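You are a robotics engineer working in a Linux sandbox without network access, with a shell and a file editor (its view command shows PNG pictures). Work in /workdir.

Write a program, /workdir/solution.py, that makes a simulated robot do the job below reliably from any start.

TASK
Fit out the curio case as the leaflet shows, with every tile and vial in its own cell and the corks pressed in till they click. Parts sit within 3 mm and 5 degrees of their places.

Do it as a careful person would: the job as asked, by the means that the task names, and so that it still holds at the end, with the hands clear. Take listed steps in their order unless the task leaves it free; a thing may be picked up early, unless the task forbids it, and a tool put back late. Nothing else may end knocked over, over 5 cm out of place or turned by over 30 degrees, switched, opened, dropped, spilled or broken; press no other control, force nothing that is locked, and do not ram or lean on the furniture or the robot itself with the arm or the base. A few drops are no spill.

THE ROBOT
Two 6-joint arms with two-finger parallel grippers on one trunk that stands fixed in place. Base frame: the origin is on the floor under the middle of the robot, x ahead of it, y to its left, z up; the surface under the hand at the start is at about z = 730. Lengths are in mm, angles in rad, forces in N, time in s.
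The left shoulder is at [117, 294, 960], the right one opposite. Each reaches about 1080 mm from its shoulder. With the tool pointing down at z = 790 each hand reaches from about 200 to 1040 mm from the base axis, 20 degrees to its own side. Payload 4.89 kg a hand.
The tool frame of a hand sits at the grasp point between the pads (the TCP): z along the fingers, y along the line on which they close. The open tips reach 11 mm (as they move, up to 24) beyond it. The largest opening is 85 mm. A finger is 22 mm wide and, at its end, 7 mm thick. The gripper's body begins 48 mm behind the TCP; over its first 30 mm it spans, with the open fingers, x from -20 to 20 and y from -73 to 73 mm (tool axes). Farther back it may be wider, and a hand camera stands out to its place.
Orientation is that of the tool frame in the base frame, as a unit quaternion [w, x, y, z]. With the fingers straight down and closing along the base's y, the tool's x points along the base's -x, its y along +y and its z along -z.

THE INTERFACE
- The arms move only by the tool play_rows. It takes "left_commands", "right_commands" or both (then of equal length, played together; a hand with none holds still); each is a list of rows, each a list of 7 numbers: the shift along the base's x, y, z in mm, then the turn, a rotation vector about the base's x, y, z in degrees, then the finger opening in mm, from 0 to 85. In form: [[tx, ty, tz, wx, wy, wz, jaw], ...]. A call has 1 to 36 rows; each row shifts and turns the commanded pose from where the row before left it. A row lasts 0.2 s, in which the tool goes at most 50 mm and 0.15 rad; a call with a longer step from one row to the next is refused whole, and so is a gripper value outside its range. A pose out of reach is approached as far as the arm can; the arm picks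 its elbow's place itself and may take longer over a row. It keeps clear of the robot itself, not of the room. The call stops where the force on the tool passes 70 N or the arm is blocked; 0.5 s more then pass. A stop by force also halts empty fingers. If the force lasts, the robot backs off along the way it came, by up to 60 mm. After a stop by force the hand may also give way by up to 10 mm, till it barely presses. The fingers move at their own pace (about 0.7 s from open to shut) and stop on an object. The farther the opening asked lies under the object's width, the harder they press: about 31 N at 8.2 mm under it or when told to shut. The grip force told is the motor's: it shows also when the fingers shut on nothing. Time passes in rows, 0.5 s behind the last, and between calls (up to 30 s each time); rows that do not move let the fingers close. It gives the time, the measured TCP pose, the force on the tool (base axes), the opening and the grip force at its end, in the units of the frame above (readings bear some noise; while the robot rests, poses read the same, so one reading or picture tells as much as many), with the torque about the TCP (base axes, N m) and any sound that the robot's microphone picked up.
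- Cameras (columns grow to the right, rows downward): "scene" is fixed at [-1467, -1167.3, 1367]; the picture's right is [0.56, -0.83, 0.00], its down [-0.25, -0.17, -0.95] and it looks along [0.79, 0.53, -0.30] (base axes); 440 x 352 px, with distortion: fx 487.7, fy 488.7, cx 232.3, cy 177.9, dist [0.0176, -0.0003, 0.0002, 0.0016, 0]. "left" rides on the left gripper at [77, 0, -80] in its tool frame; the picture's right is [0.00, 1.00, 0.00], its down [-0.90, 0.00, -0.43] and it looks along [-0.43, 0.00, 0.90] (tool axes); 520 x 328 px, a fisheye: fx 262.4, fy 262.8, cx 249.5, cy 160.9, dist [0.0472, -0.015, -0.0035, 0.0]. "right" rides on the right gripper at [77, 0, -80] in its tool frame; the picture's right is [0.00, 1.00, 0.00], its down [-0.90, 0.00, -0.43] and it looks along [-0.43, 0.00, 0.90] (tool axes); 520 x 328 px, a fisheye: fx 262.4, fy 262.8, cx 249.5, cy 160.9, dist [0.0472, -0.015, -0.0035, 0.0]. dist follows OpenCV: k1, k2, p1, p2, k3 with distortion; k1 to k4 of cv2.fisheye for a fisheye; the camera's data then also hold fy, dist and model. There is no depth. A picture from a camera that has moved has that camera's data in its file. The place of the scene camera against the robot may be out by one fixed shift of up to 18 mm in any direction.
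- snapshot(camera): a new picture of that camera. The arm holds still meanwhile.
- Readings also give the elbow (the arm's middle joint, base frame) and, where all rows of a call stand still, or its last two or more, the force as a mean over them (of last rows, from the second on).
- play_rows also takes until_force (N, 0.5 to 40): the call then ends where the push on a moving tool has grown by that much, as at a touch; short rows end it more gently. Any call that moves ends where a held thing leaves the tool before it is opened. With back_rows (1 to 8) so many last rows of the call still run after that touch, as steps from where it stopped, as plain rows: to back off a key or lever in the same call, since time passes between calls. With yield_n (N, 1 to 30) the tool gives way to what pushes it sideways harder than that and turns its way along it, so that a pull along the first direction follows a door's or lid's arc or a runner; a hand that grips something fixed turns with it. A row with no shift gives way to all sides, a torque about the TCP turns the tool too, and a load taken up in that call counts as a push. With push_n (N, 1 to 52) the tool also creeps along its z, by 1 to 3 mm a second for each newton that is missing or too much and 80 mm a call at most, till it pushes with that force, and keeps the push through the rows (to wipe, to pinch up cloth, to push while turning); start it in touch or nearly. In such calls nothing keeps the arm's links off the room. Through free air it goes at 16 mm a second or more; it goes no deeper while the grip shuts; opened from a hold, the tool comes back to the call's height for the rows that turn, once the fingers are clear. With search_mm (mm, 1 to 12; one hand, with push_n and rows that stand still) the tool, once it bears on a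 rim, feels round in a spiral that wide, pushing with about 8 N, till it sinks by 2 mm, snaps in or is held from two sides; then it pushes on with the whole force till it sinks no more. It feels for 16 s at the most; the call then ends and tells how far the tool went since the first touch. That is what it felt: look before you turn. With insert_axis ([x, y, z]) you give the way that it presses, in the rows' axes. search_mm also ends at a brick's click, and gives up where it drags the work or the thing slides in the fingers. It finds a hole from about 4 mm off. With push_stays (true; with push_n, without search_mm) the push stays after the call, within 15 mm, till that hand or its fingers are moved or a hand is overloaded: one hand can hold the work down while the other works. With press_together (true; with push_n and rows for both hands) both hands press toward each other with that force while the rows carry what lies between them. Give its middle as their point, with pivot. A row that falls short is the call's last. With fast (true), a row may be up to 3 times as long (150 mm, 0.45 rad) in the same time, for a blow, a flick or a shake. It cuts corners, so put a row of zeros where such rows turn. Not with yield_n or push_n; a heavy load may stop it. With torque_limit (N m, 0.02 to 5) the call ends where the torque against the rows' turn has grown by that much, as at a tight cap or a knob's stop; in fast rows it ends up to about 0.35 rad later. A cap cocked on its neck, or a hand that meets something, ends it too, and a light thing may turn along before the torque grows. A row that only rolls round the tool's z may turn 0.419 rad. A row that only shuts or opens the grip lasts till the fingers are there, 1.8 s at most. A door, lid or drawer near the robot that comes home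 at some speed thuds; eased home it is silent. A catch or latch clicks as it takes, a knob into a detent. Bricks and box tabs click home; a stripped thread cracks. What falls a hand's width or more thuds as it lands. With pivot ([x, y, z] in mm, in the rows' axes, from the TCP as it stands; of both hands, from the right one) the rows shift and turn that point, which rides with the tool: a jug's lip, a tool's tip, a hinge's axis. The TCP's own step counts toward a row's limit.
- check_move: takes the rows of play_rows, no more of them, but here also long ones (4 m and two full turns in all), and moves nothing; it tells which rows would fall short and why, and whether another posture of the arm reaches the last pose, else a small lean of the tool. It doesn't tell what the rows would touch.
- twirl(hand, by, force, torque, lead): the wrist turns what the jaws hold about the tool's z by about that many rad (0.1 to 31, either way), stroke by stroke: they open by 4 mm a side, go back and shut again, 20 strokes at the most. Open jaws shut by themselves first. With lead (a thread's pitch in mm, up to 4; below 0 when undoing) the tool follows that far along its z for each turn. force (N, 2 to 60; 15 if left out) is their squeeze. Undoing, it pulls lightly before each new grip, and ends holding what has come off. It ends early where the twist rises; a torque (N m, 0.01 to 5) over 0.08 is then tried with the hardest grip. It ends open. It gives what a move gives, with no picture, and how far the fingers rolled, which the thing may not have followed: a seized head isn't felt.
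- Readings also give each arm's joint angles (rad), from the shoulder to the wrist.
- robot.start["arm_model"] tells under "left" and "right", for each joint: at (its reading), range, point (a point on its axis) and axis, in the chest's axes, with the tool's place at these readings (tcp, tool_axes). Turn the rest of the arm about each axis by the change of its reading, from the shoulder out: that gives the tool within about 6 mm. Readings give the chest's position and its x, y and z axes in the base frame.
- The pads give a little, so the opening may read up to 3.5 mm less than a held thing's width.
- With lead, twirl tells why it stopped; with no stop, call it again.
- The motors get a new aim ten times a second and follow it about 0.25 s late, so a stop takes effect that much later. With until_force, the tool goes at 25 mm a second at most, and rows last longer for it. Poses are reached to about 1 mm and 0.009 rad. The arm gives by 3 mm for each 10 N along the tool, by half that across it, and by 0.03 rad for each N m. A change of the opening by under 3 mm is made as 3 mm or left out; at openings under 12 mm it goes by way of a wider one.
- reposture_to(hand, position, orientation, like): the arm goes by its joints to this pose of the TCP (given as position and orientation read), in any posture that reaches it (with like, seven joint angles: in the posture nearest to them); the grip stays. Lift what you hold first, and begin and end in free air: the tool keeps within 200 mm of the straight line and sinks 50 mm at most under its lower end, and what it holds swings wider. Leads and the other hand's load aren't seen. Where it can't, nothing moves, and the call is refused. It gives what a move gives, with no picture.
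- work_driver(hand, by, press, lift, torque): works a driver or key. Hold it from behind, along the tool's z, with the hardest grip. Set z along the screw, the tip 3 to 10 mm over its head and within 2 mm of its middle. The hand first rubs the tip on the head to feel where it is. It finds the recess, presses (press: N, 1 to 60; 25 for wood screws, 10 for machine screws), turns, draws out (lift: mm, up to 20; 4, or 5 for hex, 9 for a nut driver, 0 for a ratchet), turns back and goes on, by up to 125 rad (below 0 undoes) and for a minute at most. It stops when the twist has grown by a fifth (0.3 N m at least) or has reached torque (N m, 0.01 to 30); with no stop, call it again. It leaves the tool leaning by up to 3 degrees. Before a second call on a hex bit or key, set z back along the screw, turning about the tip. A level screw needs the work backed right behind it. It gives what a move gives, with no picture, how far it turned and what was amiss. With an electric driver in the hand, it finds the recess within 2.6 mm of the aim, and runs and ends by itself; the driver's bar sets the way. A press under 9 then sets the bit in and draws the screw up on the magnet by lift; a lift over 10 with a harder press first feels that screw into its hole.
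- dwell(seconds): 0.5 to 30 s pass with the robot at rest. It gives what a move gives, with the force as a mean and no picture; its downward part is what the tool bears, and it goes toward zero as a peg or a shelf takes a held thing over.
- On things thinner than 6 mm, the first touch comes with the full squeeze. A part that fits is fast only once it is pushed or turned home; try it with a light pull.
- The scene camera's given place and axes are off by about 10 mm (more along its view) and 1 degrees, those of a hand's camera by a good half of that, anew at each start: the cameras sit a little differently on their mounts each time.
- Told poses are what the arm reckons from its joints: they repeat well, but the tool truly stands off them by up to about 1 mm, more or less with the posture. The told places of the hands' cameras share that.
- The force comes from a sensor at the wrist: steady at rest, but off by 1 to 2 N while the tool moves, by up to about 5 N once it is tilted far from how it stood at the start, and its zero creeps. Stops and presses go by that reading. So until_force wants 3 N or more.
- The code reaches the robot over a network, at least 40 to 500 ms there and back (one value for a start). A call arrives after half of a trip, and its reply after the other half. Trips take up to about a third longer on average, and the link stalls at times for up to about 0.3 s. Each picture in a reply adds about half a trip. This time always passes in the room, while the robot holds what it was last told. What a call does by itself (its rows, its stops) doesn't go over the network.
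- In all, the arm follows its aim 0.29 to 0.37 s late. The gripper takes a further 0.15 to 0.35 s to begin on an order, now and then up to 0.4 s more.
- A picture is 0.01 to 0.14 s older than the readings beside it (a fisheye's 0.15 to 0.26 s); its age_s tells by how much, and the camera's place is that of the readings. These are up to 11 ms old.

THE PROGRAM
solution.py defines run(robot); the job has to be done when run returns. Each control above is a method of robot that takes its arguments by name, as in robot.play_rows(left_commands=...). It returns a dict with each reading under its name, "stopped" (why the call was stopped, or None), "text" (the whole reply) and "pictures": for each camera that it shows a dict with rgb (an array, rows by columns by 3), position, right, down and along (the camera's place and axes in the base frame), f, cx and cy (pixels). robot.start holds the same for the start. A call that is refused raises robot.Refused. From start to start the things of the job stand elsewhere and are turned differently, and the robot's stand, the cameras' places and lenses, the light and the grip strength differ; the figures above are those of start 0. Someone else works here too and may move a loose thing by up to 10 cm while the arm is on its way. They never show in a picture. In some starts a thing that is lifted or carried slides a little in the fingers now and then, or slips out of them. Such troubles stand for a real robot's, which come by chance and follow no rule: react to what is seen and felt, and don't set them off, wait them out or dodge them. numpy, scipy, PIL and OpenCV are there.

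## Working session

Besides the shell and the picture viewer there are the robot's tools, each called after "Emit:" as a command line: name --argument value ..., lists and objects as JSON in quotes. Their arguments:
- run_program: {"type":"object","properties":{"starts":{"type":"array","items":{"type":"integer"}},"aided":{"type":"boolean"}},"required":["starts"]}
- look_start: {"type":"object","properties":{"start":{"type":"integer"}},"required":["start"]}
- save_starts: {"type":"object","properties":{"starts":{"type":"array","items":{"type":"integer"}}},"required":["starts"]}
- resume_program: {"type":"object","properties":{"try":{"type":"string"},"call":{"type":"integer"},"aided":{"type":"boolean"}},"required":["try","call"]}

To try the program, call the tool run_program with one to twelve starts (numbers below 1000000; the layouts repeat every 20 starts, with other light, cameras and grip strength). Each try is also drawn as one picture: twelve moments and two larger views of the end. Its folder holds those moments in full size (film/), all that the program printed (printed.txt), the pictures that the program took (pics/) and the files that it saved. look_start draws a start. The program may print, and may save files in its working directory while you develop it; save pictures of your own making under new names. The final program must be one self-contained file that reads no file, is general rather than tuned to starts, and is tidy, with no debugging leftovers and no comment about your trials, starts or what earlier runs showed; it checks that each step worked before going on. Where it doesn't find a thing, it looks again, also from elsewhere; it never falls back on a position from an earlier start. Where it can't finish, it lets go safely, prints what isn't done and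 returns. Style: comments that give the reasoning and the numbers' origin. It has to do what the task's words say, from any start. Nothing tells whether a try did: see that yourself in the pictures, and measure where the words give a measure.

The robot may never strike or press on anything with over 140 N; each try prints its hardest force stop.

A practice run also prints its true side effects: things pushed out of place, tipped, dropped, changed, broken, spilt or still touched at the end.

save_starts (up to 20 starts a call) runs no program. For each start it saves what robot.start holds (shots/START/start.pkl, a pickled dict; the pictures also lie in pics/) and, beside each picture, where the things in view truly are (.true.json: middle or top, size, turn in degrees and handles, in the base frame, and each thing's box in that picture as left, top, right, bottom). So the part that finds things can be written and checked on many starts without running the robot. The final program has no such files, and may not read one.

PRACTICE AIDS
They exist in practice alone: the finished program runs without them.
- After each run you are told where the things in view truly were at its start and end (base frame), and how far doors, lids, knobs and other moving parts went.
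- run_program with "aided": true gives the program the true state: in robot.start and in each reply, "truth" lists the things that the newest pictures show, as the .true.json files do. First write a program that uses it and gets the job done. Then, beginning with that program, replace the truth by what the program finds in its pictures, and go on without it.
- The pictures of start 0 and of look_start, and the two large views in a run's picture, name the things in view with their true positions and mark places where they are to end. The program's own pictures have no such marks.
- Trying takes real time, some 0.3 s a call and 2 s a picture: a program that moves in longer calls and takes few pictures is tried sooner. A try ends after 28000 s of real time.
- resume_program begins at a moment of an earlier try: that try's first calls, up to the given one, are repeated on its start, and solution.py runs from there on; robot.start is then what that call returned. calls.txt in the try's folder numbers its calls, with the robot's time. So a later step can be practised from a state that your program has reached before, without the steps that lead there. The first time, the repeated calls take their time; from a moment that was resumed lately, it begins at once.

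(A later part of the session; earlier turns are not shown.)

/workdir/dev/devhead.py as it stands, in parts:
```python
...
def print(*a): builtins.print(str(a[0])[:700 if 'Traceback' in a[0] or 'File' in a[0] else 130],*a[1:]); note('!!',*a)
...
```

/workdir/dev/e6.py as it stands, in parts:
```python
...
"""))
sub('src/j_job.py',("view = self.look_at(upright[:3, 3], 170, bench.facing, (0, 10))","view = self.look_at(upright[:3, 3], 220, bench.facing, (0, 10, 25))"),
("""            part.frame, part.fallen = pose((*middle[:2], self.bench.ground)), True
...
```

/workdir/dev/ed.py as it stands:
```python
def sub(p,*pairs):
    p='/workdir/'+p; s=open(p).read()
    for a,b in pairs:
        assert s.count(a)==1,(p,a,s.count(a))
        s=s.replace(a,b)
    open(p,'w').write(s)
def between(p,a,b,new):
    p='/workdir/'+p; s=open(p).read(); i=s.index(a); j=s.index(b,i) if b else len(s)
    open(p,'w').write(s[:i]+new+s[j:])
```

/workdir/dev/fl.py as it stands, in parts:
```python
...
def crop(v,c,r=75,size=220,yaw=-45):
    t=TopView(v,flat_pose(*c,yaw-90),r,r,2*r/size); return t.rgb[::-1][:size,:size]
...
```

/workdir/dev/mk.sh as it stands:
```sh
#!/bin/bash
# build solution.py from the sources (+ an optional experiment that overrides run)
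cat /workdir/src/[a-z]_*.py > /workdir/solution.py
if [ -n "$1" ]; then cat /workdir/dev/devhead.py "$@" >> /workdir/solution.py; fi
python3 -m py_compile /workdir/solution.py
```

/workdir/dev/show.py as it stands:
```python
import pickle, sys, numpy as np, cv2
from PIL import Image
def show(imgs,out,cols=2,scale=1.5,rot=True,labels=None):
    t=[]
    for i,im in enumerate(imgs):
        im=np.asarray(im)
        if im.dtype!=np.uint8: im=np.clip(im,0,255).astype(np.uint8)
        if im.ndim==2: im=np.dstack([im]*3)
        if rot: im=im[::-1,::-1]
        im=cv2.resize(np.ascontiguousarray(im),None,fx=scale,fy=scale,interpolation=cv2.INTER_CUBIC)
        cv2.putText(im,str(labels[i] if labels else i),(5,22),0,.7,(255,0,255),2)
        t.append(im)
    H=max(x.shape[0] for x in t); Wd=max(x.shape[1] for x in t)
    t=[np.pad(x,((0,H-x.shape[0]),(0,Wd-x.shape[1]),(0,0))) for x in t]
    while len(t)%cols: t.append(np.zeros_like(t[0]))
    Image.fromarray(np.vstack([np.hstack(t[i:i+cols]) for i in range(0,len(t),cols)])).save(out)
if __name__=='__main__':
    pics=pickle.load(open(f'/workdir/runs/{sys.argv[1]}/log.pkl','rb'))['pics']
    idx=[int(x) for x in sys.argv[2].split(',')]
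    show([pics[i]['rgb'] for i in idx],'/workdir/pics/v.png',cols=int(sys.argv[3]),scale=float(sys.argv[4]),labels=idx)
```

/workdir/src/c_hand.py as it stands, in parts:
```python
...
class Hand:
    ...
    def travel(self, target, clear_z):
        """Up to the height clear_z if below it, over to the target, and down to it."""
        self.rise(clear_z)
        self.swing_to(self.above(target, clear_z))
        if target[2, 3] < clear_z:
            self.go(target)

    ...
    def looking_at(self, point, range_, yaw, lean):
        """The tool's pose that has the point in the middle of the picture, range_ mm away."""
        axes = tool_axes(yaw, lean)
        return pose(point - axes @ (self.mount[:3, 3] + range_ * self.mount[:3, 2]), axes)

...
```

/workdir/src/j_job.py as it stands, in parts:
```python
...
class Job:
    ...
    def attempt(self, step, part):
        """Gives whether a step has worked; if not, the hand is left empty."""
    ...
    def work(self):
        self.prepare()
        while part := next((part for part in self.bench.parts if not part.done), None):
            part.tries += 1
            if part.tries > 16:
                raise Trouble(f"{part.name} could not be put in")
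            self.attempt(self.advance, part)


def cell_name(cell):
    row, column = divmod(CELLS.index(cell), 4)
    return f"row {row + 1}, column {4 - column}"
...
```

```bash
cd /workdir; python3 -c "
from PIL import Image
im=Image.open('runs/035_start38/film.png'); print(im.size)"; grep -n "== the cork for row 1, column 2" -A16 runs/035_start38/trace.txt | cut -c1-330 | head -24; echo; grep -n "== the tile for row 3, column 3" -A60 runs/035_start44/trace.txt | grep -v "look_round" | grep "HIT\|fit\|!!\|located\|grasp\|grip" | cut -c1-130 | head -36
```

```text
(1280, 1000)
448:== the cork for row 1, column 2
449-   grip cost 0 w20+12 lean 0>0 cam 15>15 put [310.4  855.33 788.37] yaw -44.78 tilt 0.00 0.6s
450-   look 95 sight
451-   fit [285.23 678.61 740.37] yaw -44.78 tilt 0.00 share 0.98
452-   look 96 sight
453-   fit [285.16 678.37 740.37] yaw -44.78 tilt 0.00 share 1.00
454-   1265.2 r grasp        uvz[285.18 678.89 774.5 ] gap 32.0 F[0.1 0.1 1.8] until=5  
455-   1268.0 r grasp        uvz[285.11 678.68 774.5 ] gap 16.8 F[ 0.7 -0.   1.5]   
456-   look 97 insert
457-   1285.1 r seat_round   uvz[310.99 855.74 852.2 ] gap 16.8 F[-0.   0.3  1.4]   
458-   1288.0 r seat_round   uvz[311.13 855.46 826.8 ] gap 16.8 F[0.1 0.  2.9] until=4 HIT 
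459-   1305.4 r seat_round   uvz[309.92 853.12 826.9 ] gap 16.8 F[ 0.1 -0.2  8.9] push_=10 searc=3 inser=[0, 0, -1]  
460-       t: 1305.4 | left_position: [439.8, 419.1, 1080.2] | left_orientation: [0.0, 0.0, 1.0, 0.0] | left_ft_force: [-0.5, 0.0, 0.3] | left_mean force: [-0.39, -0.3, 0.28] | left_moment: [0.02, -0.07, -0.01] | left_finger_gap: 85.2 | left_gripper_force: 0.0 | left_joint angles: [-0.358, -0.321, 0.0, 1.997, 1.676, 1.571, -0.35
461-!! the cork for row 1, column 2: it did not go into its hole
462-   1306.6 r let_go       uvz[310.14 853.05 826.8 ] gap 16.8 F[0.5 3.  8.1]   
463-   1326.7 r set_down     uvz[459.27 675.64 777.5 ] gap 16.8 F[0.8 0.4 2.2] until=4 HIT 
464-   1329.1 r release      uvz[459.27 675.64 777.5 ] gap 24.8 F[0.5 0.1 1.4]   
465:== the cork for row 1, column 2
466-   look 98 look_round
467-   look 99 look_round
468-   look 100 look_round
469-   look 101 look_round
470-   look 102 look_round
471-   located [459.57 677.45 741.82] yaw 22.79 tilt 12.55 mid [458.57 675.39 752.07] score 0.76

379-   grip cost 0 w33+12 lean 0>0 cam 44>45 put [259.97 754.79 744.27] yaw 45.22 tilt 0.00 0.7s
381-   fit [464.74 789.97 740.27] yaw 43.51 tilt 0.00 share 0.78
383-   fit [465.08 789.51 740.27] yaw 43.08 tilt 0.00 share 0.79
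384-    930.3 r grasp        uvz[464.64 790.05 786.2 ] gap 45.5 F[-1.3  1.  -0.6] until=5  
385-    933.0 r grasp        uvz[464.64 790.05 786.7 ] gap 28.7 F[-1.   0.7  0.3]   
388-    949.9 r seat_tile    uvz[259.51 754.77 795.  ] gap 28.7 F[-0.2  0.6 -0.5] until=4 HIT 
389-    951.2 r seat_tile    uvz[259.79 754.77 794.7 ] gap 28.7 F[-0.4  0.5  0.3] until=8 HIT 
390-!! the tile for row 3, column 3: it did not go into its cell
392-    968.7 r set_down     uvz[459.48 789.7  790.9 ] gap 28.7 F[-0.7  0.4  0.3] until=4 HIT 
400-   located [460.88 789.55 742.21] yaw 45.02 tilt 4.97 mid [460.35 788.87 752.17] score 0.65
402-   fit [459.91 789.73 740.27] yaw 45.10 tilt 0.00 share 0.78
403-   grip cost 0 w33+12 lean 0>0 cam 45>45 put [259.97 754.79 744.27] yaw 45.22 tilt 0.00 0.7s
405-   fit [459.84 789.31 740.27] yaw 44.84 tilt 0.00 share 0.85
407-   fit [459.7  789.39 740.27] yaw 45.08 tilt 0.00 share 0.78
408-   1051.1 r grasp        uvz[460.26 789.63 786.5 ] gap 45.1 F[-0.8  0.2 -0.6] until=5  
409-   1054.0 r grasp        uvz[460.26 789.63 786.7 ] gap 28.7 F[-0.8  0.3 -0. ]   
412-   1071.2 r seat_tile    uvz[260.22 755.05 790.6 ] gap 28.7 F[-0.4  0.7 -0.1] until=4 HIT 
416-   grip cost 0 w33+12 lean 45>45 cam -133>-135 set [567.37 704.53 740.27] yaw -44.78 tilt 0.00 1.6s
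418-   fit [625.25 874.53 740.27] yaw -41.58 tilt 0.00 share 0.94
420-   fit [625.18 874.55 740.27] yaw -41.86 tilt 0.00 share 0.99
421-   1099.5 r grasp        uvz[615.4  874.48 782.6 ] gap 45.1 F[-1.4  0.8 -1.9] until=5  
422-   1102.4 r grasp        uvz[615.4  874.48 782.6 ] gap 24.1 F[-1.3  0.8 -1.7]   
423-   1114.5 r set_down     uvz[557.98 705.06 782.7 ] gap 24.1 F[-0.8  1.5 -0.5] until=4 HIT 
426-   grip cost 0 w33+12 lean 0>0 cam 45>45 put [309.97 754.59 744.27] yaw -44.78 tilt 0.00 0.6s
428-   fit [567.84 704.4  740.27] yaw -44.44 tilt 0.00 share 0.78
430-   fit [567.66 704.58 740.27] yaw -44.80 tilt 0.00 share 0.78
431-   1138.7 r grasp        uvz[568.16 704.07 786.5 ] gap 45.1 F[-0.4  0.6 -0.9] until=5  
432-   1141.5 r grasp        uvz[568.16 704.07 786.7 ] gap 24.1 F[-0.7  0.5 -0.2]   
435-   1158.5 r seat_tile    uvz[310.56 754.34 790.7 ] gap 24.1 F[-0.1  0.6  1.1] until=4 HIT 
439-   grip cost 0 w33+12 lean 20>20 cam -140>-135 put [359.97 754.4  744.27] yaw 45.22 tilt 0.00 0.8s
441-   fit [545.42 789.76 740.27] yaw 40.57 tilt 0.00 share 0.52
442-   fit [556.07 802.61 740.27] yaw 41.96 tilt 0.00 share 0.08
443-   fit [555.57 791.12 740.27] yaw 42.92 tilt 0.00 share 0.00
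444-   fit [556.75 778.86 740.27] yaw 43.92 tilt 0.00 share 0.10
445-   fit [545.31 789.74 740.27] yaw 40.63 tilt 0.00 share 0.52
446-   fit [545.43 789.74 740.27] yaw 40.64 tilt 0.00 share 0.50
```

View /workdir/runs/035_start38/film.png

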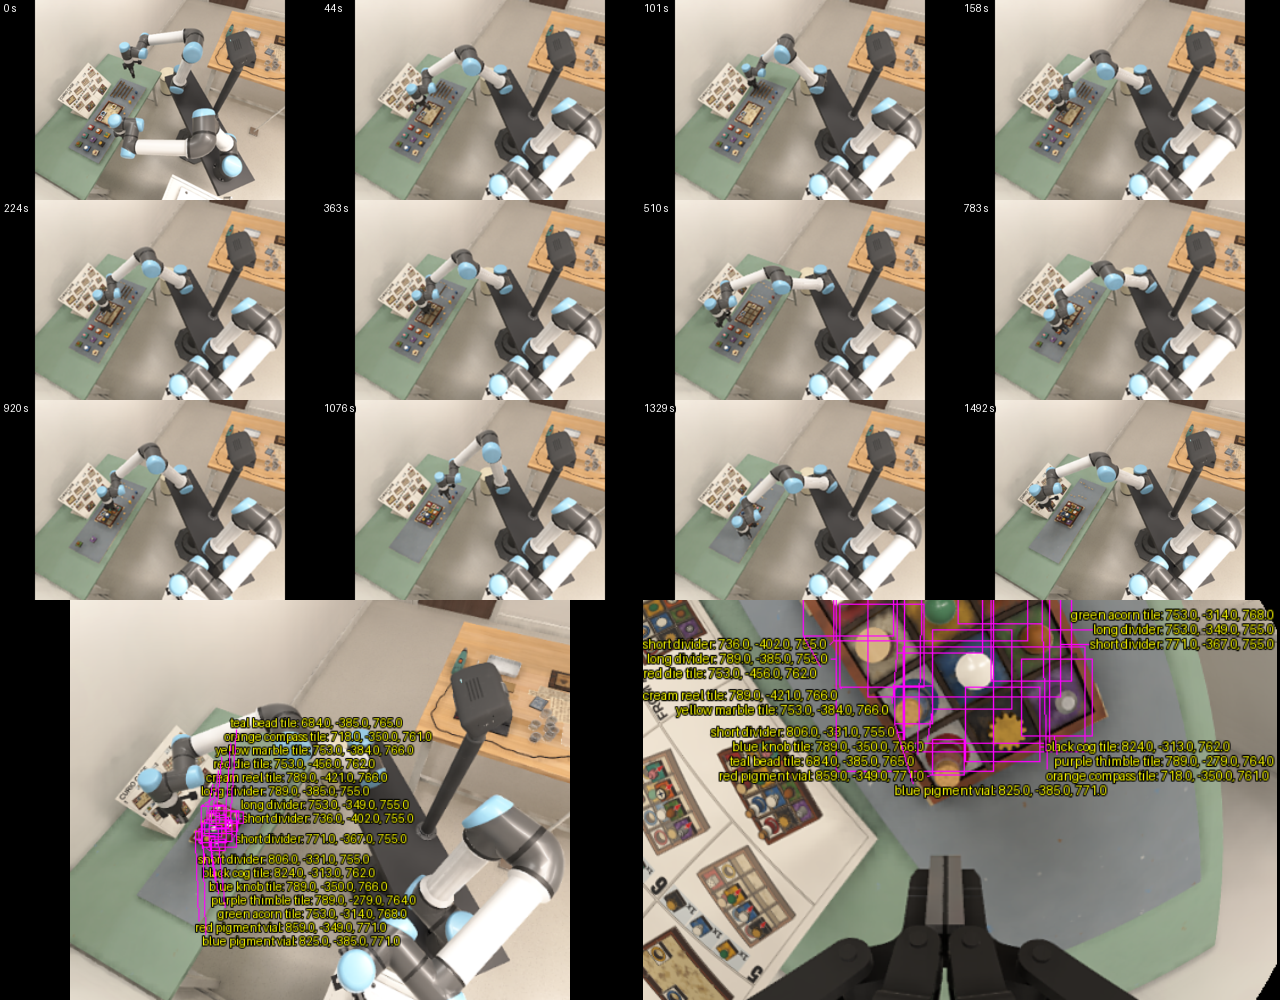

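```bash
cd /workdir/dev; cat > /tmp/e.py <<'EOF'
from ed import *
sub('src/j_job.py',("""            self.attempt(self.advance, part)
""","""            self.attempt(self.advance, part)
        # The hand ends well above the case and drawn back from it.
        with suppress(Trouble):
            self.hand.travel(self.hand.looking_at(self.bench.case[:3, 3], 260, self.bench.facing, 0), self.clear_z)
"""))
EOF
PYTHONPATH=. python3 /tmp/e.py; ./mk.sh x0.py; cat > ends.py <<'EOF'
import sys,glob
from PIL import Image,ImageDraw
fs=sorted(glob.glob(f'/workdir/runs/{sys.argv[1]}_*/film.png')); n=len(fs); c=4; w,h=400,300
out=Image.new('RGB',(c*w,-(-n//c)*h))
for i,f in enumerate(fs):
    im=Image.open(f).crop((760,650,1160,950)); ImageDraw.Draw(im).text((4,4),f.split('/')[3],fill=(255,255,255)); out.paste(im,(i%c*w,i//c*h))
out.save('/workdir/pics/v.png')
EOF
```

```text
(no output)
```

Emit:
run_program --starts '[46,48,49,50,51,52,53,54,55,56,57,58]'

```text
start 46: the program ran to its end; ended at 1273 s after 533 calls; force stops 0; side effects: none; picture: runs/036_start46/film.png
truly, at the start (base frame, mm): short divider middle [554.0, -521.0, 751.0], turned -135.0 degrees; short divider middle [580.0, -547.0, 751.0], turned -135.0 degrees; short divider middle [606.0, -573.0, 751.0], turned -135.0 degrees; long divider middle [632.0, -599.0, 751.0], turned -135.0 degrees; long divider middle [659.0, -626.0, 751.0], turned -135.0 degrees; cream reel tile middle [940.0, -56.0, 762.0], turned -128.0 degrees; red die tile middle [948.0, -290.0, 758.0], turned -133.0 degrees; black cog tile middle [884.0, -113.0, 758.0], turned -138.0 degrees; blue knob tile middle [1001.0, -116.0, 762.0], turned -130.0 degrees; yellow marble tile middle [827.0, -169.0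, 762.0], turned -135.0 degrees; purple thimble tile middle [944.0, -173.0, 760.0], turned -140.0 degrees; green acorn tile middle [1061.0, -176.0, 764.0], turned -132.0 degrees; orange compass tile middle [888.0, -229.0, 757.0], turned -137.0 degrees; teal bead tile middle [1004.0, -233.0, 761.0], turned -129.0 degrees; red pigment vial middle [523.0, -452.0, 767.0], turned -135.0 degrees; blue pigment vial middle [481.0, -495.0, 767.0], turned -135.0 degrees
truly, at the end (base frame, mm): short divider middle [736.0, -402.0, 755.0], turned 135.0 degrees; short divider middle [806.0, -331.0, 755.0], turned 135.0 degrees; short divider middle [771.0, -367.0, 755.0], turned 135.0 degrees; long divider middle [753.0, -349.0, 755.0], turned -135.0 degrees; long divider middle [789.0, -384.0, 755.0], turned -135.0 degrees; cream reel tile middle [789.0, -419.0, 766.0], turned -135.0 degrees; red die tile middle [754.0, -456.0, 762.0], turned -135.0 degrees; black cog tile middle [824.0, -314.0, 762.0], turned -135.0 degrees; blue knob tile middle [788.0, -350.0, 766.0], turned -135.0 degrees; yellow marble tile middle [753.0, -385.0, 766.0], turned -134.0 degrees; purple thimble tile middle [789.0, -278.0, 764.0], turned -135.0 degrees; green acorn tile middle [752.0, -314.0, 768.0], turned -135.0 degrees; orange compass tile middle [718.0, -349.0, 761.0], turned -136.0 degrees; teal bead tile middle [683.0, -385.0, 765.0], turned -135.0 degrees; red pigment vial middle [860.0, -349.0, 771.0], turned -135.0 degrees; blue pigment vial middle [825.0, -384.0, 771.0], turned -135.0 degrees
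The case is fitted out.

start 48: the program ran to its end; ended at 1407 s after 531 calls; force stops 0; side effects: none; picture: runs/036_start48/film.png
truly, at the start (base frame, mm): short divider middle [554.0, -521.0, 751.0], turned -135.0 degrees; short divider middle [580.0, -547.0, 751.0], turned -135.0 degrees; short divider middle [606.0, -573.0, 751.0], turned -135.0 degrees; long divider middle [632.0, -599.0, 751.0], turned -135.0 degrees; long divider middle [659.0, -626.0, 751.0], turned -135.0 degrees; cream reel tile middle [940.0, -56.0, 762.0], turned -128.0 degrees; red die tile middle [948.0, -290.0, 758.0], turned -133.0 degrees; black cog tile middle [884.0, -113.0, 758.0], turned -138.0 degrees; blue knob tile middle [1001.0, -116.0, 762.0], turned -130.0 degrees; yellow marble tile middle [827.0, -169.0, 762.0], turned -135.0 degrees; purple thimble tile middle [944.0, -173.0, 760.0], turned -140.0 degrees; green acorn tile middle [1061.0, -176.0, 764.0], turned -132.0 degrees; orange compass tile middle [888.0, -229.0, 757.0], turned -137.0 degrees; teal bead tile middle [1004.0, -233.0, 761.0], turned -129.0 degrees; red pigment vial middle [523.0, -452.0, 767.0], turned -135.0 degrees; blue pigment vial middle [481.0, -495.0, 767.0], turned -135.0 degrees
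truly, at the end (base frame, mm): short divider middle [736.0, -402.0, 755.0], turned 135.0 degrees; short divider middle [806.0, -332.0, 755.0], turned 135.0 degrees; short divider middle [771.0, -367.0, 755.0], turned 135.0 degrees; long divider middle [754.0, -349.0, 755.0], turned -135.0 degrees; long divider middle [789.0, -385.0, 755.0], turned -135.0 degrees; cream reel tile middle [790.0, -420.0, 766.0], turned -135.0 degrees; red die tile middle [754.0, -456.0, 762.0], turned -135.0 degrees; black cog tile middle [825.0, -314.0, 762.0], turned -135.0 degrees; blue knob tile middle [788.0, -350.0, 766.0], turned -135.0 degrees; yellow marble tile middle [754.0, -385.0, 766.0], turned -136.0 degrees; purple thimble tile middle [790.0, -279.0, 764.0], turned -135.0 degrees; green acorn tile middle [754.0, -314.0, 768.0], turned -136.0 degrees; orange compass tile middle [718.0, -350.0, 761.0], turned -135.0 degrees; teal bead tile middle [684.0, -384.0, 765.0], turned -135.0 degrees; red pigment vial middle [860.0, -349.0, 771.0], turned -135.0 degrees; blue pigment vial middle [825.0, -385.0, 771.0], turned -135.0 degrees
The case is fitted out.

start 49: the program ran to its end; ended at 1239 s after 531 calls; force stops 0; side effects: none; picture: runs/036_start49/film.png
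truly, at the start (base frame, mm): short divider middle [554.0, -521.0, 751.0], turned -135.0 degrees; short divider middle [580.0, -547.0, 751.0], turned -135.0 degrees; short divider middle [606.0, -573.0, 751.0], turned -135.0 degrees; long divider middle [632.0, -599.0, 751.0], turned -135.0 degrees; long divider middle [659.0, -626.0, 751.0], turned -135.0 degrees; cream reel tile middle [940.0, -56.0, 762.0], turned -128.0 degrees; red die tile middle [948.0, -290.0, 758.0], turned -133.0 degrees; black cog tile middle [884.0, -113.0, 758.0], turned -138.0 degrees; blue knob tile middle [1001.0, -116.0, 762.0], turned -130.0 degrees; yellow marble tile middle [827.0, -169.0, 762.0], turned -135.0 degrees; purple thimble tile middle [944.0, -173.0, 760.0], turned -140.0 degrees; green acorn tile middle [1061.0, -176.0, 764.0], turned -132.0 degrees; orange compass tile middle [888.0, -229.0, 757.0], turned -137.0 degrees; teal bead tile middle [1004.0, -233.0, 761.0], turned -129.0 degrees; red pigment vial middle [523.0, -452.0, 767.0], turned -135.0 degrees; blue pigment vial middle [481.0, -495.0, 767.0], turned -135.0 degrees
truly, at the end (base frame, mm): short divider middle [736.0, -402.0, 755.0], turned 135.0 degrees; short divider middle [771.0, -367.0, 755.0], turned 135.0 degrees; short divider middle [806.0, -331.0, 755.0], turned 135.0 degrees; long divider middle [789.0, -384.0, 755.0], turned -135.0 degrees; long divider middle [753.0, -349.0, 755.0], turned -135.0 degrees; cream reel tile middle [790.0, -420.0, 766.0], turned -135.0 degrees; red die tile middle [752.0, -455.0, 762.0], turned -135.0 degrees; black cog tile middle [825.0, -314.0, 762.0], turned -134.0 degrees; blue knob tile middle [789.0, -350.0, 766.0], turned -135.0 degrees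; yellow marble tile middle [753.0, -384.0, 766.0], turned -135.0 degrees; purple thimble tile middle [790.0, -278.0, 764.0], turned -135.0 degrees; green acorn tile middle [753.0, -314.0, 768.0], turned -135.0 degrees; orange compass tile middle [718.0, -349.0, 761.0], turned -135.0 degrees; teal bead tile middle [683.0, -384.0, 765.0], turned -135.0 degrees; red pigment vial middle [860.0, -349.0, 771.0], turned -135.0 degrees; blue pigment vial middle [825.0, -384.0, 771.0], turned -135.0 degrees
The case is fitted out.

start 50: the program ran to its end; ended at 1344 s after 531 calls; force stops 0; side effects: none; picture: runs/036_start50/film.png
truly, at the start (base frame, mm): short divider middle [554.0, -521.0, 751.0], turned -135.0 degrees; short divider middle [580.0, -547.0, 751.0], turned -135.0 degrees; short divider middle [606.0, -573.0, 751.0], turned -135.0 degrees; long divider middle [632.0, -599.0, 751.0], turned -135.0 degrees; long divider middle [659.0, -626.0, 751.0], turned -135.0 degrees; cream reel tile middle [940.0, -56.0, 762.0], turned -128.0 degrees; red die tile middle [948.0, -290.0, 758.0], turned -133.0 degrees; black cog tile middle [884.0, -113.0, 758.0], turned -138.0 degrees; blue knob tile middle [1001.0, -116.0, 762.0], turned -130.0 degrees; yellow marble tile middle [827.0, -169.0, 762.0], turned -135.0 degrees; purple thimble tile middle [944.0, -173.0, 760.0], turned -140.0 degrees; green acorn tile middle [1061.0, -176.0, 764.0], turned -132.0 degrees; orange compass tile middle [888.0, -229.0, 757.0], turned -137.0 degrees; teal bead tile middle [1004.0, -233.0, 761.0], turned -129.0 degrees; red pigment vial middle [523.0, -452.0, 767.0], turned -135.0 degrees; blue pigment vial middle [481.0, -495.0, 767.0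], turned -135.0 degrees
truly, at the end (base frame, mm): short divider middle [806.0, -332.0, 755.0], turned 135.0 degrees; short divider middle [771.0, -368.0, 755.0], turned 135.0 degrees; short divider middle [736.0, -403.0, 755.0], turned 135.0 degrees; long divider middle [754.0, -350.0, 755.0], turned -135.0 degrees; long divider middle [789.0, -385.0, 755.0], turned -135.0 degrees; cream reel tile middle [789.0, -421.0, 766.0], turned -134.0 degrees; red die tile middle [754.0, -456.0, 762.0], turned -135.0 degrees; black cog tile middle [824.0, -315.0, 762.0], turned -135.0 degrees; blue knob tile middle [788.0, -350.0, 766.0], turned -137.0 degrees; yellow marble tile middle [754.0, -386.0, 766.0], turned -135.0 degrees; purple thimble tile middle [789.0, -279.0, 764.0], turned -135.0 degrees; green acorn tile middle [754.0, -315.0, 768.0], turned -136.0 degrees; orange compass tile middle [718.0, -351.0, 761.0], turned -135.0 degrees; teal bead tile middle [683.0, -385.0, 765.0], turned -135.0 degrees; red pigment vial middle [860.0, -349.0, 771.0], turned -134.0 degrees; blue pigment vial middle [825.0, -385.0, 771.0], turned -135.0 degrees
The case is fitted out.

start 51: the program ran to its end; ended at 1220 s after 530 calls; force stops 0; side effects: none; picture: runs/036_start51/film.png
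truly, at the start (base frame, mm): short divider middle [554.0, -521.0, 751.0], turned -135.0 degrees; short divider middle [580.0, -547.0, 751.0], turned -135.0 degrees; short divider middle [606.0, -573.0, 751.0], turned -135.0 degrees; long divider middle [632.0, -599.0, 751.0], turned -135.0 degrees; long divider middle [659.0, -626.0, 751.0], turned -135.0 degrees; cream reel tile middle [940.0, -56.0, 762.0], turned -128.0 degrees; red die tile middle [948.0, -290.0, 758.0], turned -133.0 degrees; black cog tile middle [884.0, -113.0, 758.0], turned -138.0 degrees; blue knob tile middle [1001.0, -116.0, 762.0], turned -130.0 degrees; yellow marble tile middle [827.0, -169.0, 762.0], turned -135.0 degrees; purple thimble tile middle [944.0, -173.0, 760.0], turned -140.0 degrees; green acorn tile middle [1061.0, -176.0, 764.0], turned -132.0 degrees; orange compass tile middle [888.0, -229.0, 757.0], turned -137.0 degrees; teal bead tile middle [1004.0, -233.0, 761.0], turned -129.0 degrees; red pigment vial middle [523.0, -452.0, 767.0], turned -135.0 degrees; blue pigment vial middle [481.0, -495.0, 767.0], turned -135.0 degrees
truly, at the end (base frame, mm): short divider middle [735.0, -402.0, 755.0], turned 135.0 degrees; short divider middle [806.0, -331.0, 755.0], turned 135.0 degrees; short divider middle [771.0, -367.0, 755.0], turned 135.0 degrees; long divider middle [753.0, -349.0, 755.0], turned -135.0 degrees; long divider middle [789.0, -384.0, 755.0], turned -135.0 degrees; cream reel tile middle [789.0, -420.0, 766.0], turned -135.0 degrees; red die tile middle [754.0, -454.0, 762.0], turned -135.0 degrees; black cog tile middle [824.0, -314.0, 762.0], turned -135.0 degrees; blue knob tile middle [788.0, -349.0, 766.0], turned -137.0 degrees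; yellow marble tile middle [753.0, -385.0, 766.0], turned -135.0 degrees; purple thimble tile middle [789.0, -278.0, 764.0], turned -135.0 degrees; green acorn tile middle [754.0, -314.0, 768.0], turned -136.0 degrees; orange compass tile middle [717.0, -350.0, 761.0], turned -135.0 degrees; teal bead tile middle [683.0, -385.0, 765.0], turned -135.0 degrees; red pigment vial middle [860.0, -349.0, 771.0], turned -135.0 degrees; blue pigment vial middle [825.0, -384.0, 771.0], turned -135.0 degrees
The case is fitted out.

start 52: the program ran to its end; ended at 1202 s after 530 calls; force stops 0; side effects: none; picture: runs/036_start52/film.png
truly, at the start (base frame, mm): short divider middle [554.0, -521.0, 751.0], turned -135.0 degrees; short divider middle [580.0, -547.0, 751.0], turned -135.0 degrees; short divider middle [606.0, -573.0, 751.0], turned -135.0 degrees; long divider middle [632.0, -599.0, 751.0], turned -135.0 degrees; long divider middle [659.0, -626.0, 751.0], turned -135.0 degrees; cream reel tile middle [940.0, -56.0, 762.0], turned -128.0 degrees; red die tile middle [948.0, -290.0, 758.0], turned -133.0 degrees; black cog tile middle [884.0, -113.0, 758.0], turned -138.0 degrees; blue knob tile middle [1001.0, -116.0, 762.0], turned -130.0 degrees; yellow marble tile middle [827.0, -169.0, 762.0], turned -135.0 degrees; purple thimble tile middle [944.0, -173.0, 760.0], turned -140.0 degrees; green acorn tile middle [1061.0, -176.0, 764.0], turned -132.0 degrees; orange compass tile middle [888.0, -229.0, 757.0], turned -137.0 degrees; teal bead tile middle [1004.0, -233.0, 761.0], turned -129.0 degrees; red pigment vial middle [523.0, -452.0, 767.0], turned -135.0 degrees; blue pigment vial middle [481.0, -495.0, 767.0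], turned -135.0 degrees
truly, at the end (base frame, mm): short divider middle [771.0, -367.0, 755.0], turned 135.0 degrees; short divider middle [806.0, -332.0, 755.0], turned 135.0 degrees; short divider middle [736.0, -402.0, 755.0], turned 135.0 degrees; long divider middle [789.0, -385.0, 755.0], turned -135.0 degrees; long divider middle [753.0, -349.0, 755.0], turned -135.0 degrees; cream reel tile middle [788.0, -419.0, 766.0], turned -135.0 degrees; red die tile middle [754.0, -455.0, 762.0], turned -134.0 degrees; black cog tile middle [824.0, -314.0, 762.0], turned -135.0 degrees; blue knob tile middle [789.0, -349.0, 766.0], turned -135.0 degrees; yellow marble tile middle [754.0, -384.0, 766.0], turned -135.0 degrees; purple thimble tile middle [788.0, -278.0, 764.0], turned -135.0 degrees; green acorn tile middle [753.0, -314.0, 768.0], turned -135.0 degrees; orange compass tile middle [718.0, -349.0, 761.0], turned -135.0 degrees; teal bead tile middle [684.0, -384.0, 765.0], turned -135.0 degrees; red pigment vial middle [860.0, -349.0, 771.0], turned -135.0 degrees; blue pigment vial middle [825.0, -384.0, 771.0], turned -135.0 degrees
The case is fitted out.

start 53: the program ran to its end; ended at 1218 s after 538 calls; force stops 0; side effects: none; picture: runs/036_start53/film.png
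truly, at the start (base frame, mm): short divider middle [554.0, -521.0, 751.0], turned -135.0 degrees; short divider middle [580.0, -547.0, 751.0], turned -135.0 degrees; short divider middle [606.0, -573.0, 751.0], turned -135.0 degrees; long divider middle [632.0, -599.0, 751.0], turned -135.0 degrees; long divider middle [659.0, -626.0, 751.0], turned -135.0 degrees; cream reel tile middle [940.0, -56.0, 762.0], turned -128.0 degrees; red die tile middle [948.0, -290.0, 758.0], turned -133.0 degrees; black cog tile middle [884.0, -113.0, 758.0], turned -138.0 degrees; blue knob tile middle [1001.0, -116.0, 762.0], turned -130.0 degrees; yellow marble tile middle [827.0, -169.0, 762.0], turned -135.0 degrees; purple thimble tile middle [944.0, -173.0, 760.0], turned -140.0 degrees; green acorn tile middle [1061.0, -176.0, 764.0], turned -132.0 degrees; orange compass tile middle [888.0, -229.0, 757.0], turned -137.0 degrees; teal bead tile middle [1004.0, -233.0, 761.0], turned -129.0 degrees; red pigment vial middle [523.0, -452.0, 767.0], turned -135.0 degrees; blue pigment vial middle [481.0, -495.0, 767.0], turned -135.0 degrees
truly, at the end (base frame, mm): short divider middle [735.0, -402.0, 755.0], turned 135.0 degrees; short divider middle [806.0, -332.0, 755.0], turned 135.0 degrees; short divider middle [771.0, -367.0, 755.0], turned 135.0 degrees; long divider middle [753.0, -350.0, 755.0], turned -135.0 degrees; long divider middle [789.0, -385.0, 755.0], turned -135.0 degrees; cream reel tile middle [789.0, -421.0, 766.0], turned -135.0 degrees; red die tile middle [754.0, -455.0, 762.0], turned -135.0 degrees; black cog tile middle [824.0, -314.0, 762.0], turned -134.0 degrees; blue knob tile middle [788.0, -350.0, 766.0], turned -135.0 degrees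; yellow marble tile middle [754.0, -385.0, 766.0], turned -135.0 degrees; purple thimble tile middle [790.0, -279.0, 764.0], turned -135.0 degrees; green acorn tile middle [753.0, -314.0, 768.0], turned -135.0 degrees; orange compass tile middle [718.0, -350.0, 761.0], turned -135.0 degrees; teal bead tile middle [682.0, -385.0, 765.0], turned -135.0 degrees; red pigment vial middle [860.0, -350.0, 771.0], turned -135.0 degrees; blue pigment vial middle [825.0, -385.0, 771.0], turned -135.0 degrees
the tile for row 1, column 4: it did not look to be where it had been seen
The case is fitted out.

start 54: the program ran to its end; ended at 1264 s after 532 calls; force stops 0; side effects: none; picture: runs/036_start54/film.png
truly, at the start (base frame, mm): short divider middle [554.0, -521.0, 751.0], turned -135.0 degrees; short divider middle [580.0, -547.0, 751.0], turned -135.0 degrees; short divider middle [606.0, -573.0, 751.0], turned -135.0 degrees; long divider middle [632.0, -599.0, 751.0], turned -135.0 degrees; long divider middle [659.0, -626.0, 751.0], turned -135.0 degrees; cream reel tile middle [940.0, -56.0, 762.0], turned -128.0 degrees; red die tile middle [948.0, -290.0, 758.0], turned -133.0 degrees; black cog tile middle [884.0, -113.0, 758.0], turned -138.0 degrees; blue knob tile middle [1001.0, -116.0, 762.0], turned -130.0 degrees; yellow marble tile middle [827.0, -169.0, 762.0], turned -135.0 degrees; purple thimble tile middle [944.0, -173.0, 760.0], turned -140.0 degrees; green acorn tile middle [1061.0, -176.0, 764.0], turned -132.0 degrees; orange compass tile middle [888.0, -229.0, 757.0], turned -137.0 degrees; teal bead tile middle [1004.0, -233.0, 761.0], turned -129.0 degrees; red pigment vial middle [523.0, -452.0, 767.0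], turned -135.0 degrees; blue pigment vial middle [481.0, -495.0, 767.0], turned -135.0 degrees
truly, at the end (base frame, mm): short divider middle [736.0, -402.0, 755.0], turned 135.0 degrees; short divider middle [807.0, -332.0, 755.0], turned 135.0 degrees; short divider middle [771.0, -367.0, 755.0], turned 135.0 degrees; long divider middle [754.0, -350.0, 755.0], turned -135.0 degrees; long divider middle [789.0, -385.0, 755.0], turned -135.0 degrees; cream reel tile middle [789.0, -420.0, 766.0], turned -135.0 degrees; red die tile middle [754.0, -456.0, 762.0], turned -135.0 degrees; black cog tile middle [824.0, -314.0, 762.0], turned -135.0 degrees; blue knob tile middle [788.0, -350.0, 766.0], turned -135.0 degrees; yellow marble tile middle [754.0, -385.0, 766.0], turned -135.0 degrees; purple thimble tile middle [789.0, -280.0, 764.0], turned -135.0 degrees; green acorn tile middle [754.0, -315.0, 768.0], turned -135.0 degrees; orange compass tile middle [718.0, -350.0, 761.0], turned -135.0 degrees; teal bead tile middle [684.0, -384.0, 765.0], turned -135.0 degrees; red pigment vial middle [860.0, -350.0, 771.0], turned -134.0 degrees; blue pigment vial middle [825.0, -385.0, 771.0], turned -135.0 degrees
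The case is fitted out.

start 55: the program ran to its end; ended at 1288 s after 531 calls; force stops 0; side effects: none; picture: runs/036_start55/film.png
truly, at the start (base frame, mm): short divider middle [554.0, -521.0, 751.0], turned -135.0 degrees; short divider middle [580.0, -547.0, 751.0], turned -135.0 degrees; short divider middle [606.0, -573.0, 751.0], turned -135.0 degrees; long divider middle [632.0, -599.0, 751.0], turned -135.0 degrees; long divider middle [659.0, -626.0, 751.0], turned -135.0 degrees; cream reel tile middle [940.0, -56.0, 762.0], turned -128.0 degrees; red die tile middle [948.0, -290.0, 758.0], turned -133.0 degrees; black cog tile middle [884.0, -113.0, 758.0], turned -138.0 degrees; blue knob tile middle [1001.0, -116.0, 762.0], turned -130.0 degrees; yellow marble tile middle [827.0, -169.0, 762.0], turned -135.0 degrees; purple thimble tile middle [944.0, -173.0, 760.0], turned -140.0 degrees; green acorn tile middle [1061.0, -176.0, 764.0], turned -132.0 degrees; orange compass tile middle [888.0, -229.0, 757.0], turned -137.0 degrees; teal bead tile middle [1004.0, -233.0, 761.0], turned -129.0 degrees; red pigment vial middle [523.0, -452.0, 767.0], turned -135.0 degrees; blue pigment vial middle [481.0, -495.0, 767.0], turned -135.0 degrees
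truly, at the end (base frame, mm): short divider middle [806.0, -332.0, 755.0], turned 135.0 degrees; short divider middle [771.0, -367.0, 755.0], turned 135.0 degrees; short divider middle [735.0, -403.0, 755.0], turned 135.0 degrees; long divider middle [788.0, -385.0, 755.0], turned -135.0 degrees; long divider middle [753.0, -350.0, 755.0], turned -135.0 degrees; cream reel tile middle [790.0, -421.0, 766.0], turned -135.0 degrees; red die tile middle [753.0, -456.0, 762.0], turned -135.0 degrees; black cog tile middle [824.0, -316.0, 762.0], turned -135.0 degrees; blue knob tile middle [788.0, -350.0, 766.0], turned -135.0 degrees; yellow marble tile middle [753.0, -386.0, 766.0], turned -135.0 degrees; purple thimble tile middle [790.0, -279.0, 764.0], turned -135.0 degrees; green acorn tile middle [753.0, -314.0, 768.0], turned -135.0 degrees; orange compass tile middle [718.0, -350.0, 761.0], turned -135.0 degrees; teal bead tile middle [684.0, -385.0, 765.0], turned -135.0 degrees; red pigment vial middle [859.0, -350.0, 771.0], turned -135.0 degrees; blue pigment vial middle [824.0, -385.0, 771.0], turned -136.0 degrees
The case is fitted out.

start 56: the program ran to its end; ended at 1356 s after 555 calls; force stops 0; side effects: none; picture: runs/036_start56/film.png
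truly, at the start (base frame, mm): short divider middle [554.0, -521.0, 751.0], turned -135.0 degrees; short divider middle [580.0, -547.0, 751.0], turned -135.0 degrees; short divider middle [606.0, -573.0, 751.0], turned -135.0 degrees; long divider middle [632.0, -599.0, 751.0], turned -135.0 degrees; long divider middle [659.0, -626.0, 751.0], turned -135.0 degrees; cream reel tile middle [940.0, -56.0, 762.0], turned -128.0 degrees; red die tile middle [948.0, -290.0, 758.0], turned -133.0 degrees; black cog tile middle [884.0, -113.0, 758.0], turned -138.0 degrees; blue knob tile middle [1001.0, -116.0, 762.0], turned -130.0 degrees; yellow marble tile middle [827.0, -169.0, 762.0], turned -135.0 degrees; purple thimble tile middle [944.0, -173.0, 760.0], turned -140.0 degrees; green acorn tile middle [1061.0, -176.0, 764.0], turned -132.0 degrees; orange compass tile middle [888.0, -229.0, 757.0], turned -137.0 degrees; teal bead tile middle [1004.0, -233.0, 761.0], turned -129.0 degrees; red pigment vial middle [523.0, -452.0, 767.0], turned -135.0 degrees; blue pigment vial middle [481.0, -495.0, 767.0], turned -135.0 degrees
truly, at the end (base frame, mm): short divider middle [736.0, -402.0, 755.0], turned 135.0 degrees; short divider middle [806.0, -331.0, 755.0], turned 135.0 degrees; short divider middle [771.0, -367.0, 755.0], turned 135.0 degrees; long divider middle [753.0, -349.0, 755.0], turned -135.0 degrees; long divider middle [789.0, -384.0, 755.0], turned -135.0 degrees; cream reel tile middle [789.0, -420.0, 766.0], turned -135.0 degrees; red die tile middle [754.0, -455.0, 762.0], turned -135.0 degrees; black cog tile middle [824.0, -314.0, 762.0], turned -135.0 degrees; blue knob tile middle [789.0, -349.0, 766.0], turned -136.0 degrees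; yellow marble tile middle [754.0, -384.0, 766.0], turned -135.0 degrees; purple thimble tile middle [789.0, -278.0, 764.0], turned -135.0 degrees; green acorn tile middle [754.0, -314.0, 768.0], turned -135.0 degrees; orange compass tile middle [719.0, -349.0, 761.0], turned -136.0 degrees; teal bead tile middle [684.0, -384.0, 765.0], turned -135.0 degrees; red pigment vial middle [860.0, -349.0, 771.0], turned -135.0 degrees; blue pigment vial middle [825.0, -384.0, 771.0], turned -135.0 degrees
the tile for row 1, column 3: it did not look to be where it had been seen
The case is fitted out.

start 57: the program ran to its end; ended at 1338 s after 606 calls; force stops 0; side effects: none; picture: runs/036_start57/film.png
truly, at the start (base frame, mm): short divider middle [554.0, -521.0, 751.0], turned -135.0 degrees; short divider middle [580.0, -547.0, 751.0], turned -135.0 degrees; short divider middle [606.0, -573.0, 751.0], turned -135.0 degrees; long divider middle [632.0, -599.0, 751.0], turned -135.0 degrees; long divider middle [659.0, -626.0, 751.0], turned -135.0 degrees; cream reel tile middle [940.0, -56.0, 762.0], turned -128.0 degrees; red die tile middle [948.0, -290.0, 758.0], turned -133.0 degrees; black cog tile middle [884.0, -113.0, 758.0], turned -138.0 degrees; blue knob tile middle [1001.0, -116.0, 762.0], turned -130.0 degrees; yellow marble tile middle [827.0, -169.0, 762.0], turned -135.0 degrees; purple thimble tile middle [944.0, -173.0, 760.0], turned -140.0 degrees; green acorn tile middle [1061.0, -176.0, 764.0], turned -132.0 degrees; orange compass tile middle [888.0, -229.0, 757.0], turned -137.0 degrees; teal bead tile middle [1004.0, -233.0, 761.0], turned -129.0 degrees; red pigment vial middle [523.0, -452.0, 767.0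], turned -135.0 degrees; blue pigment vial middle [481.0, -495.0, 767.0], turned -135.0 degrees
truly, at the end (base frame, mm): short divider middle [772.0, -367.0, 755.0], turned 135.0 degrees; short divider middle [806.0, -331.0, 755.0], turned 135.0 degrees; short divider middle [736.0, -403.0, 755.0], turned 135.0 degrees; long divider middle [754.0, -350.0, 755.0], turned -135.0 degrees; long divider middle [789.0, -385.0, 755.0], turned -135.0 degrees; cream reel tile middle [790.0, -420.0, 766.0], turned -134.0 degrees; red die tile middle [753.0, -456.0, 762.0], turned -135.0 degrees; black cog tile middle [824.0, -314.0, 762.0], turned -135.0 degrees; blue knob tile middle [788.0, -349.0, 766.0], turned -135.0 degrees; yellow marble tile middle [754.0, -385.0, 766.0], turned -135.0 degrees; purple thimble tile middle [789.0, -279.0, 764.0], turned -135.0 degrees; green acorn tile middle [754.0, -315.0, 768.0], turned -136.0 degrees; orange compass tile middle [719.0, -349.0, 761.0], turned -135.0 degrees; teal bead tile middle [684.0, -385.0, 765.0], turned -135.0 degrees; red pigment vial middle [860.0, -350.0, 771.0], turned -132.0 degrees; blue pigment vial middle [825.0, -385.0, 771.0], turned -135.0 degrees
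the tile for row 3, column 2: it slipped out of the fingers
the cork for row 1, column 2: it slipped out of the fingers
The case is fitted out.

start 58: the program ran to its end; ended at 1151 s after 542 calls; force stops 0; side effects: none; picture: runs/036_start58/film.png
truly, at the start (base frame, mm): short divider middle [554.0, -521.0, 751.0], turned -135.0 degrees; short divider middle [580.0, -547.0, 751.0], turned -135.0 degrees; short divider middle [606.0, -573.0, 751.0], turned -135.0 degrees; long divider middle [632.0, -599.0, 751.0], turned -135.0 degrees; long divider middle [659.0, -626.0, 751.0], turned -135.0 degrees; cream reel tile middle [940.0, -56.0, 762.0], turned -128.0 degrees; red die tile middle [948.0, -290.0, 758.0], turned -133.0 degrees; black cog tile middle [884.0, -113.0, 758.0], turned -138.0 degrees; blue knob tile middle [1001.0, -116.0, 762.0], turned -130.0 degrees; yellow marble tile middle [827.0, -169.0, 762.0], turned -135.0 degrees; purple thimble tile middle [944.0, -173.0, 760.0], turned -140.0 degrees; green acorn tile middle [1061.0, -176.0, 764.0], turned -132.0 degrees; orange compass tile middle [888.0, -229.0, 757.0], turned -137.0 degrees; teal bead tile middle [1004.0, -233.0, 761.0], turned -129.0 degrees; red pigment vial middle [523.0, -452.0, 767.0], turned -135.0 degrees; blue pigment vial middle [481.0, -495.0, 767.0], turned -135.0 degrees
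truly, at the end (base frame, mm): short divider middle [736.0, -402.0, 755.0], turned 135.0 degrees; short divider middle [806.0, -332.0, 755.0], turned 135.0 degrees; short divider middle [770.0, -367.0, 755.0], turned 135.0 degrees; long divider middle [753.0, -350.0, 755.0], turned -135.0 degrees; long divider middle [788.0, -385.0, 755.0], turned -135.0 degrees; cream reel tile middle [789.0, -420.0, 766.0], turned -134.0 degrees; red die tile middle [752.0, -456.0, 762.0], turned -135.0 degrees; black cog tile middle [824.0, -315.0, 762.0], turned -135.0 degrees; blue knob tile middle [788.0, -350.0, 766.0], turned -135.0 degrees; yellow marble tile middle [754.0, -385.0, 766.0], turned -135.0 degrees; purple thimble tile middle [789.0, -279.0, 764.0], turned -135.0 degrees; green acorn tile middle [753.0, -315.0, 768.0], turned -135.0 degrees; orange compass tile middle [718.0, -349.0, 761.0], turned -135.0 degrees; teal bead tile middle [684.0, -385.0, 765.0], turned -135.0 degrees; red pigment vial middle [859.0, -350.0, 771.0], turned -135.0 degrees; blue pigment vial middle [824.0, -385.0, 771.0], turned -135.0 degrees
the tile for row 2, column 3: it did not look to be where it had been seen
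The case is fitted out.
```

```bash
cd /workdir/dev; python3 ends.py 036; ./mk.sh
```

```text
(no output)
```

View /workdir/pics/v.png

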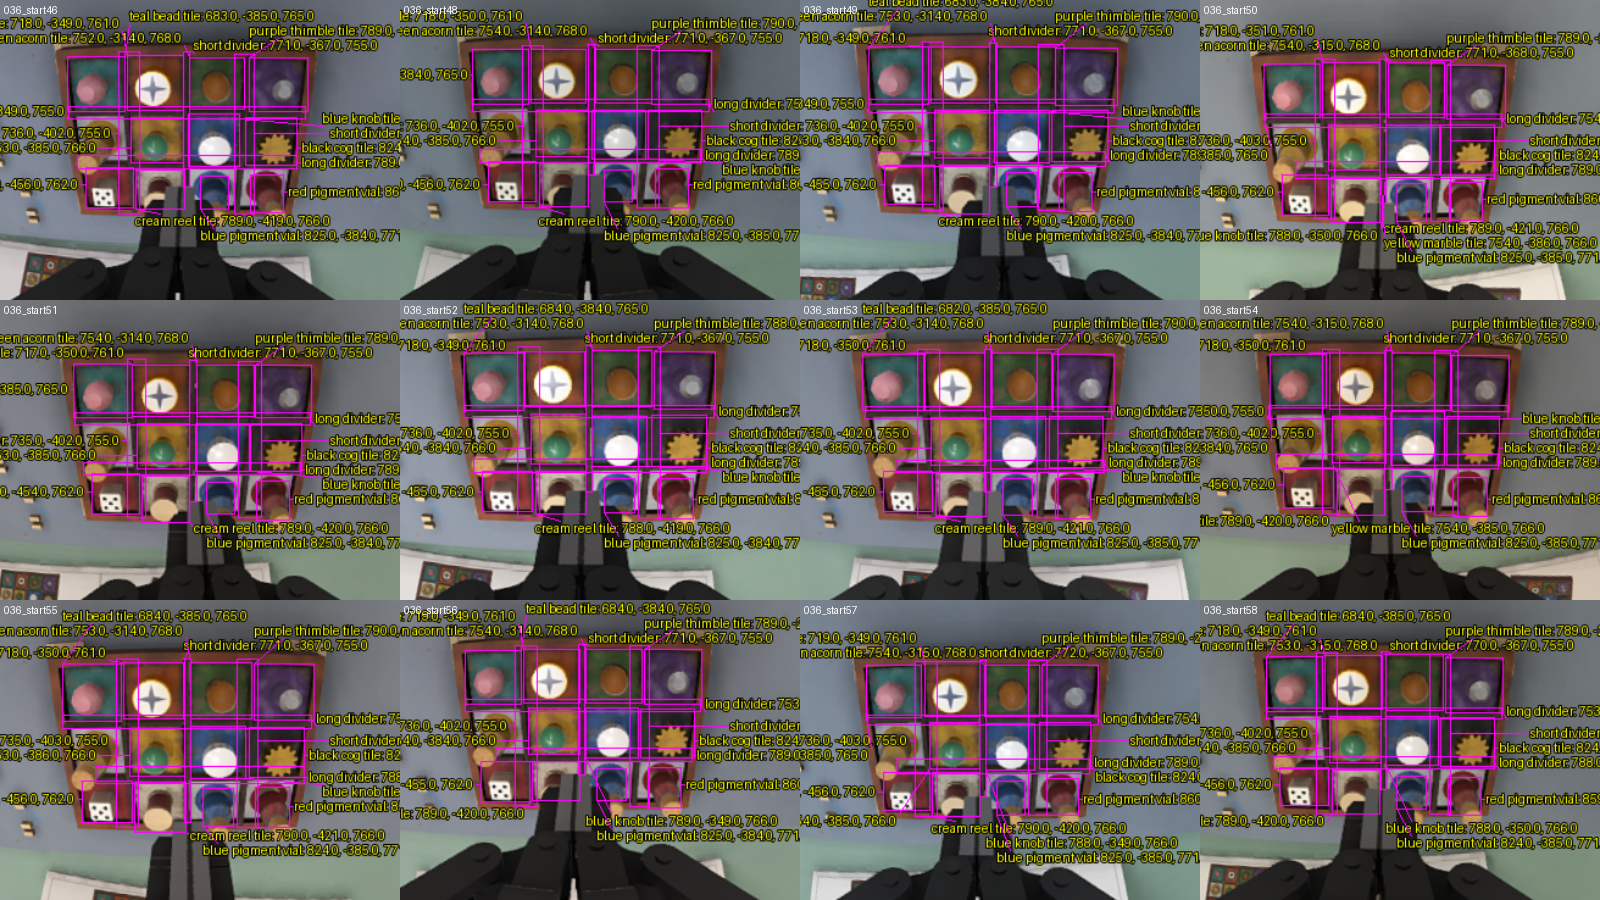

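```bash
cd /workdir/dev; grep -n "read_leaflet" ../runs/036_start55/trace.txt; grep "^==" ../runs/036_start55/trace.txt | sed 's/== //; s/the //; s/ for row//; s/, column /,/' | tr '\n' ';'; i=$(grep "read_leaflet" ../runs/036_start55/trace.txt | tail -1 | awk '{print $2}'); python3 show.py 036_start55 $i 1 3
```

```text
10:   look 8 read_leaflet
11:   look 9 read_leaflet
a long divider;a long divider;a short divider;a short divider;a short divider;tile 1,4;tile 1,3;tile 2,3;tile 2,2;tile 2,2;tile 2,1;tile 3,4;tile 3,3;tile 3,2;tile 3,2;tile 3,1;vial 2,4;vial 1,2;vial 1,1;cork 2,4;cork 1,2;cork 1,1;
```

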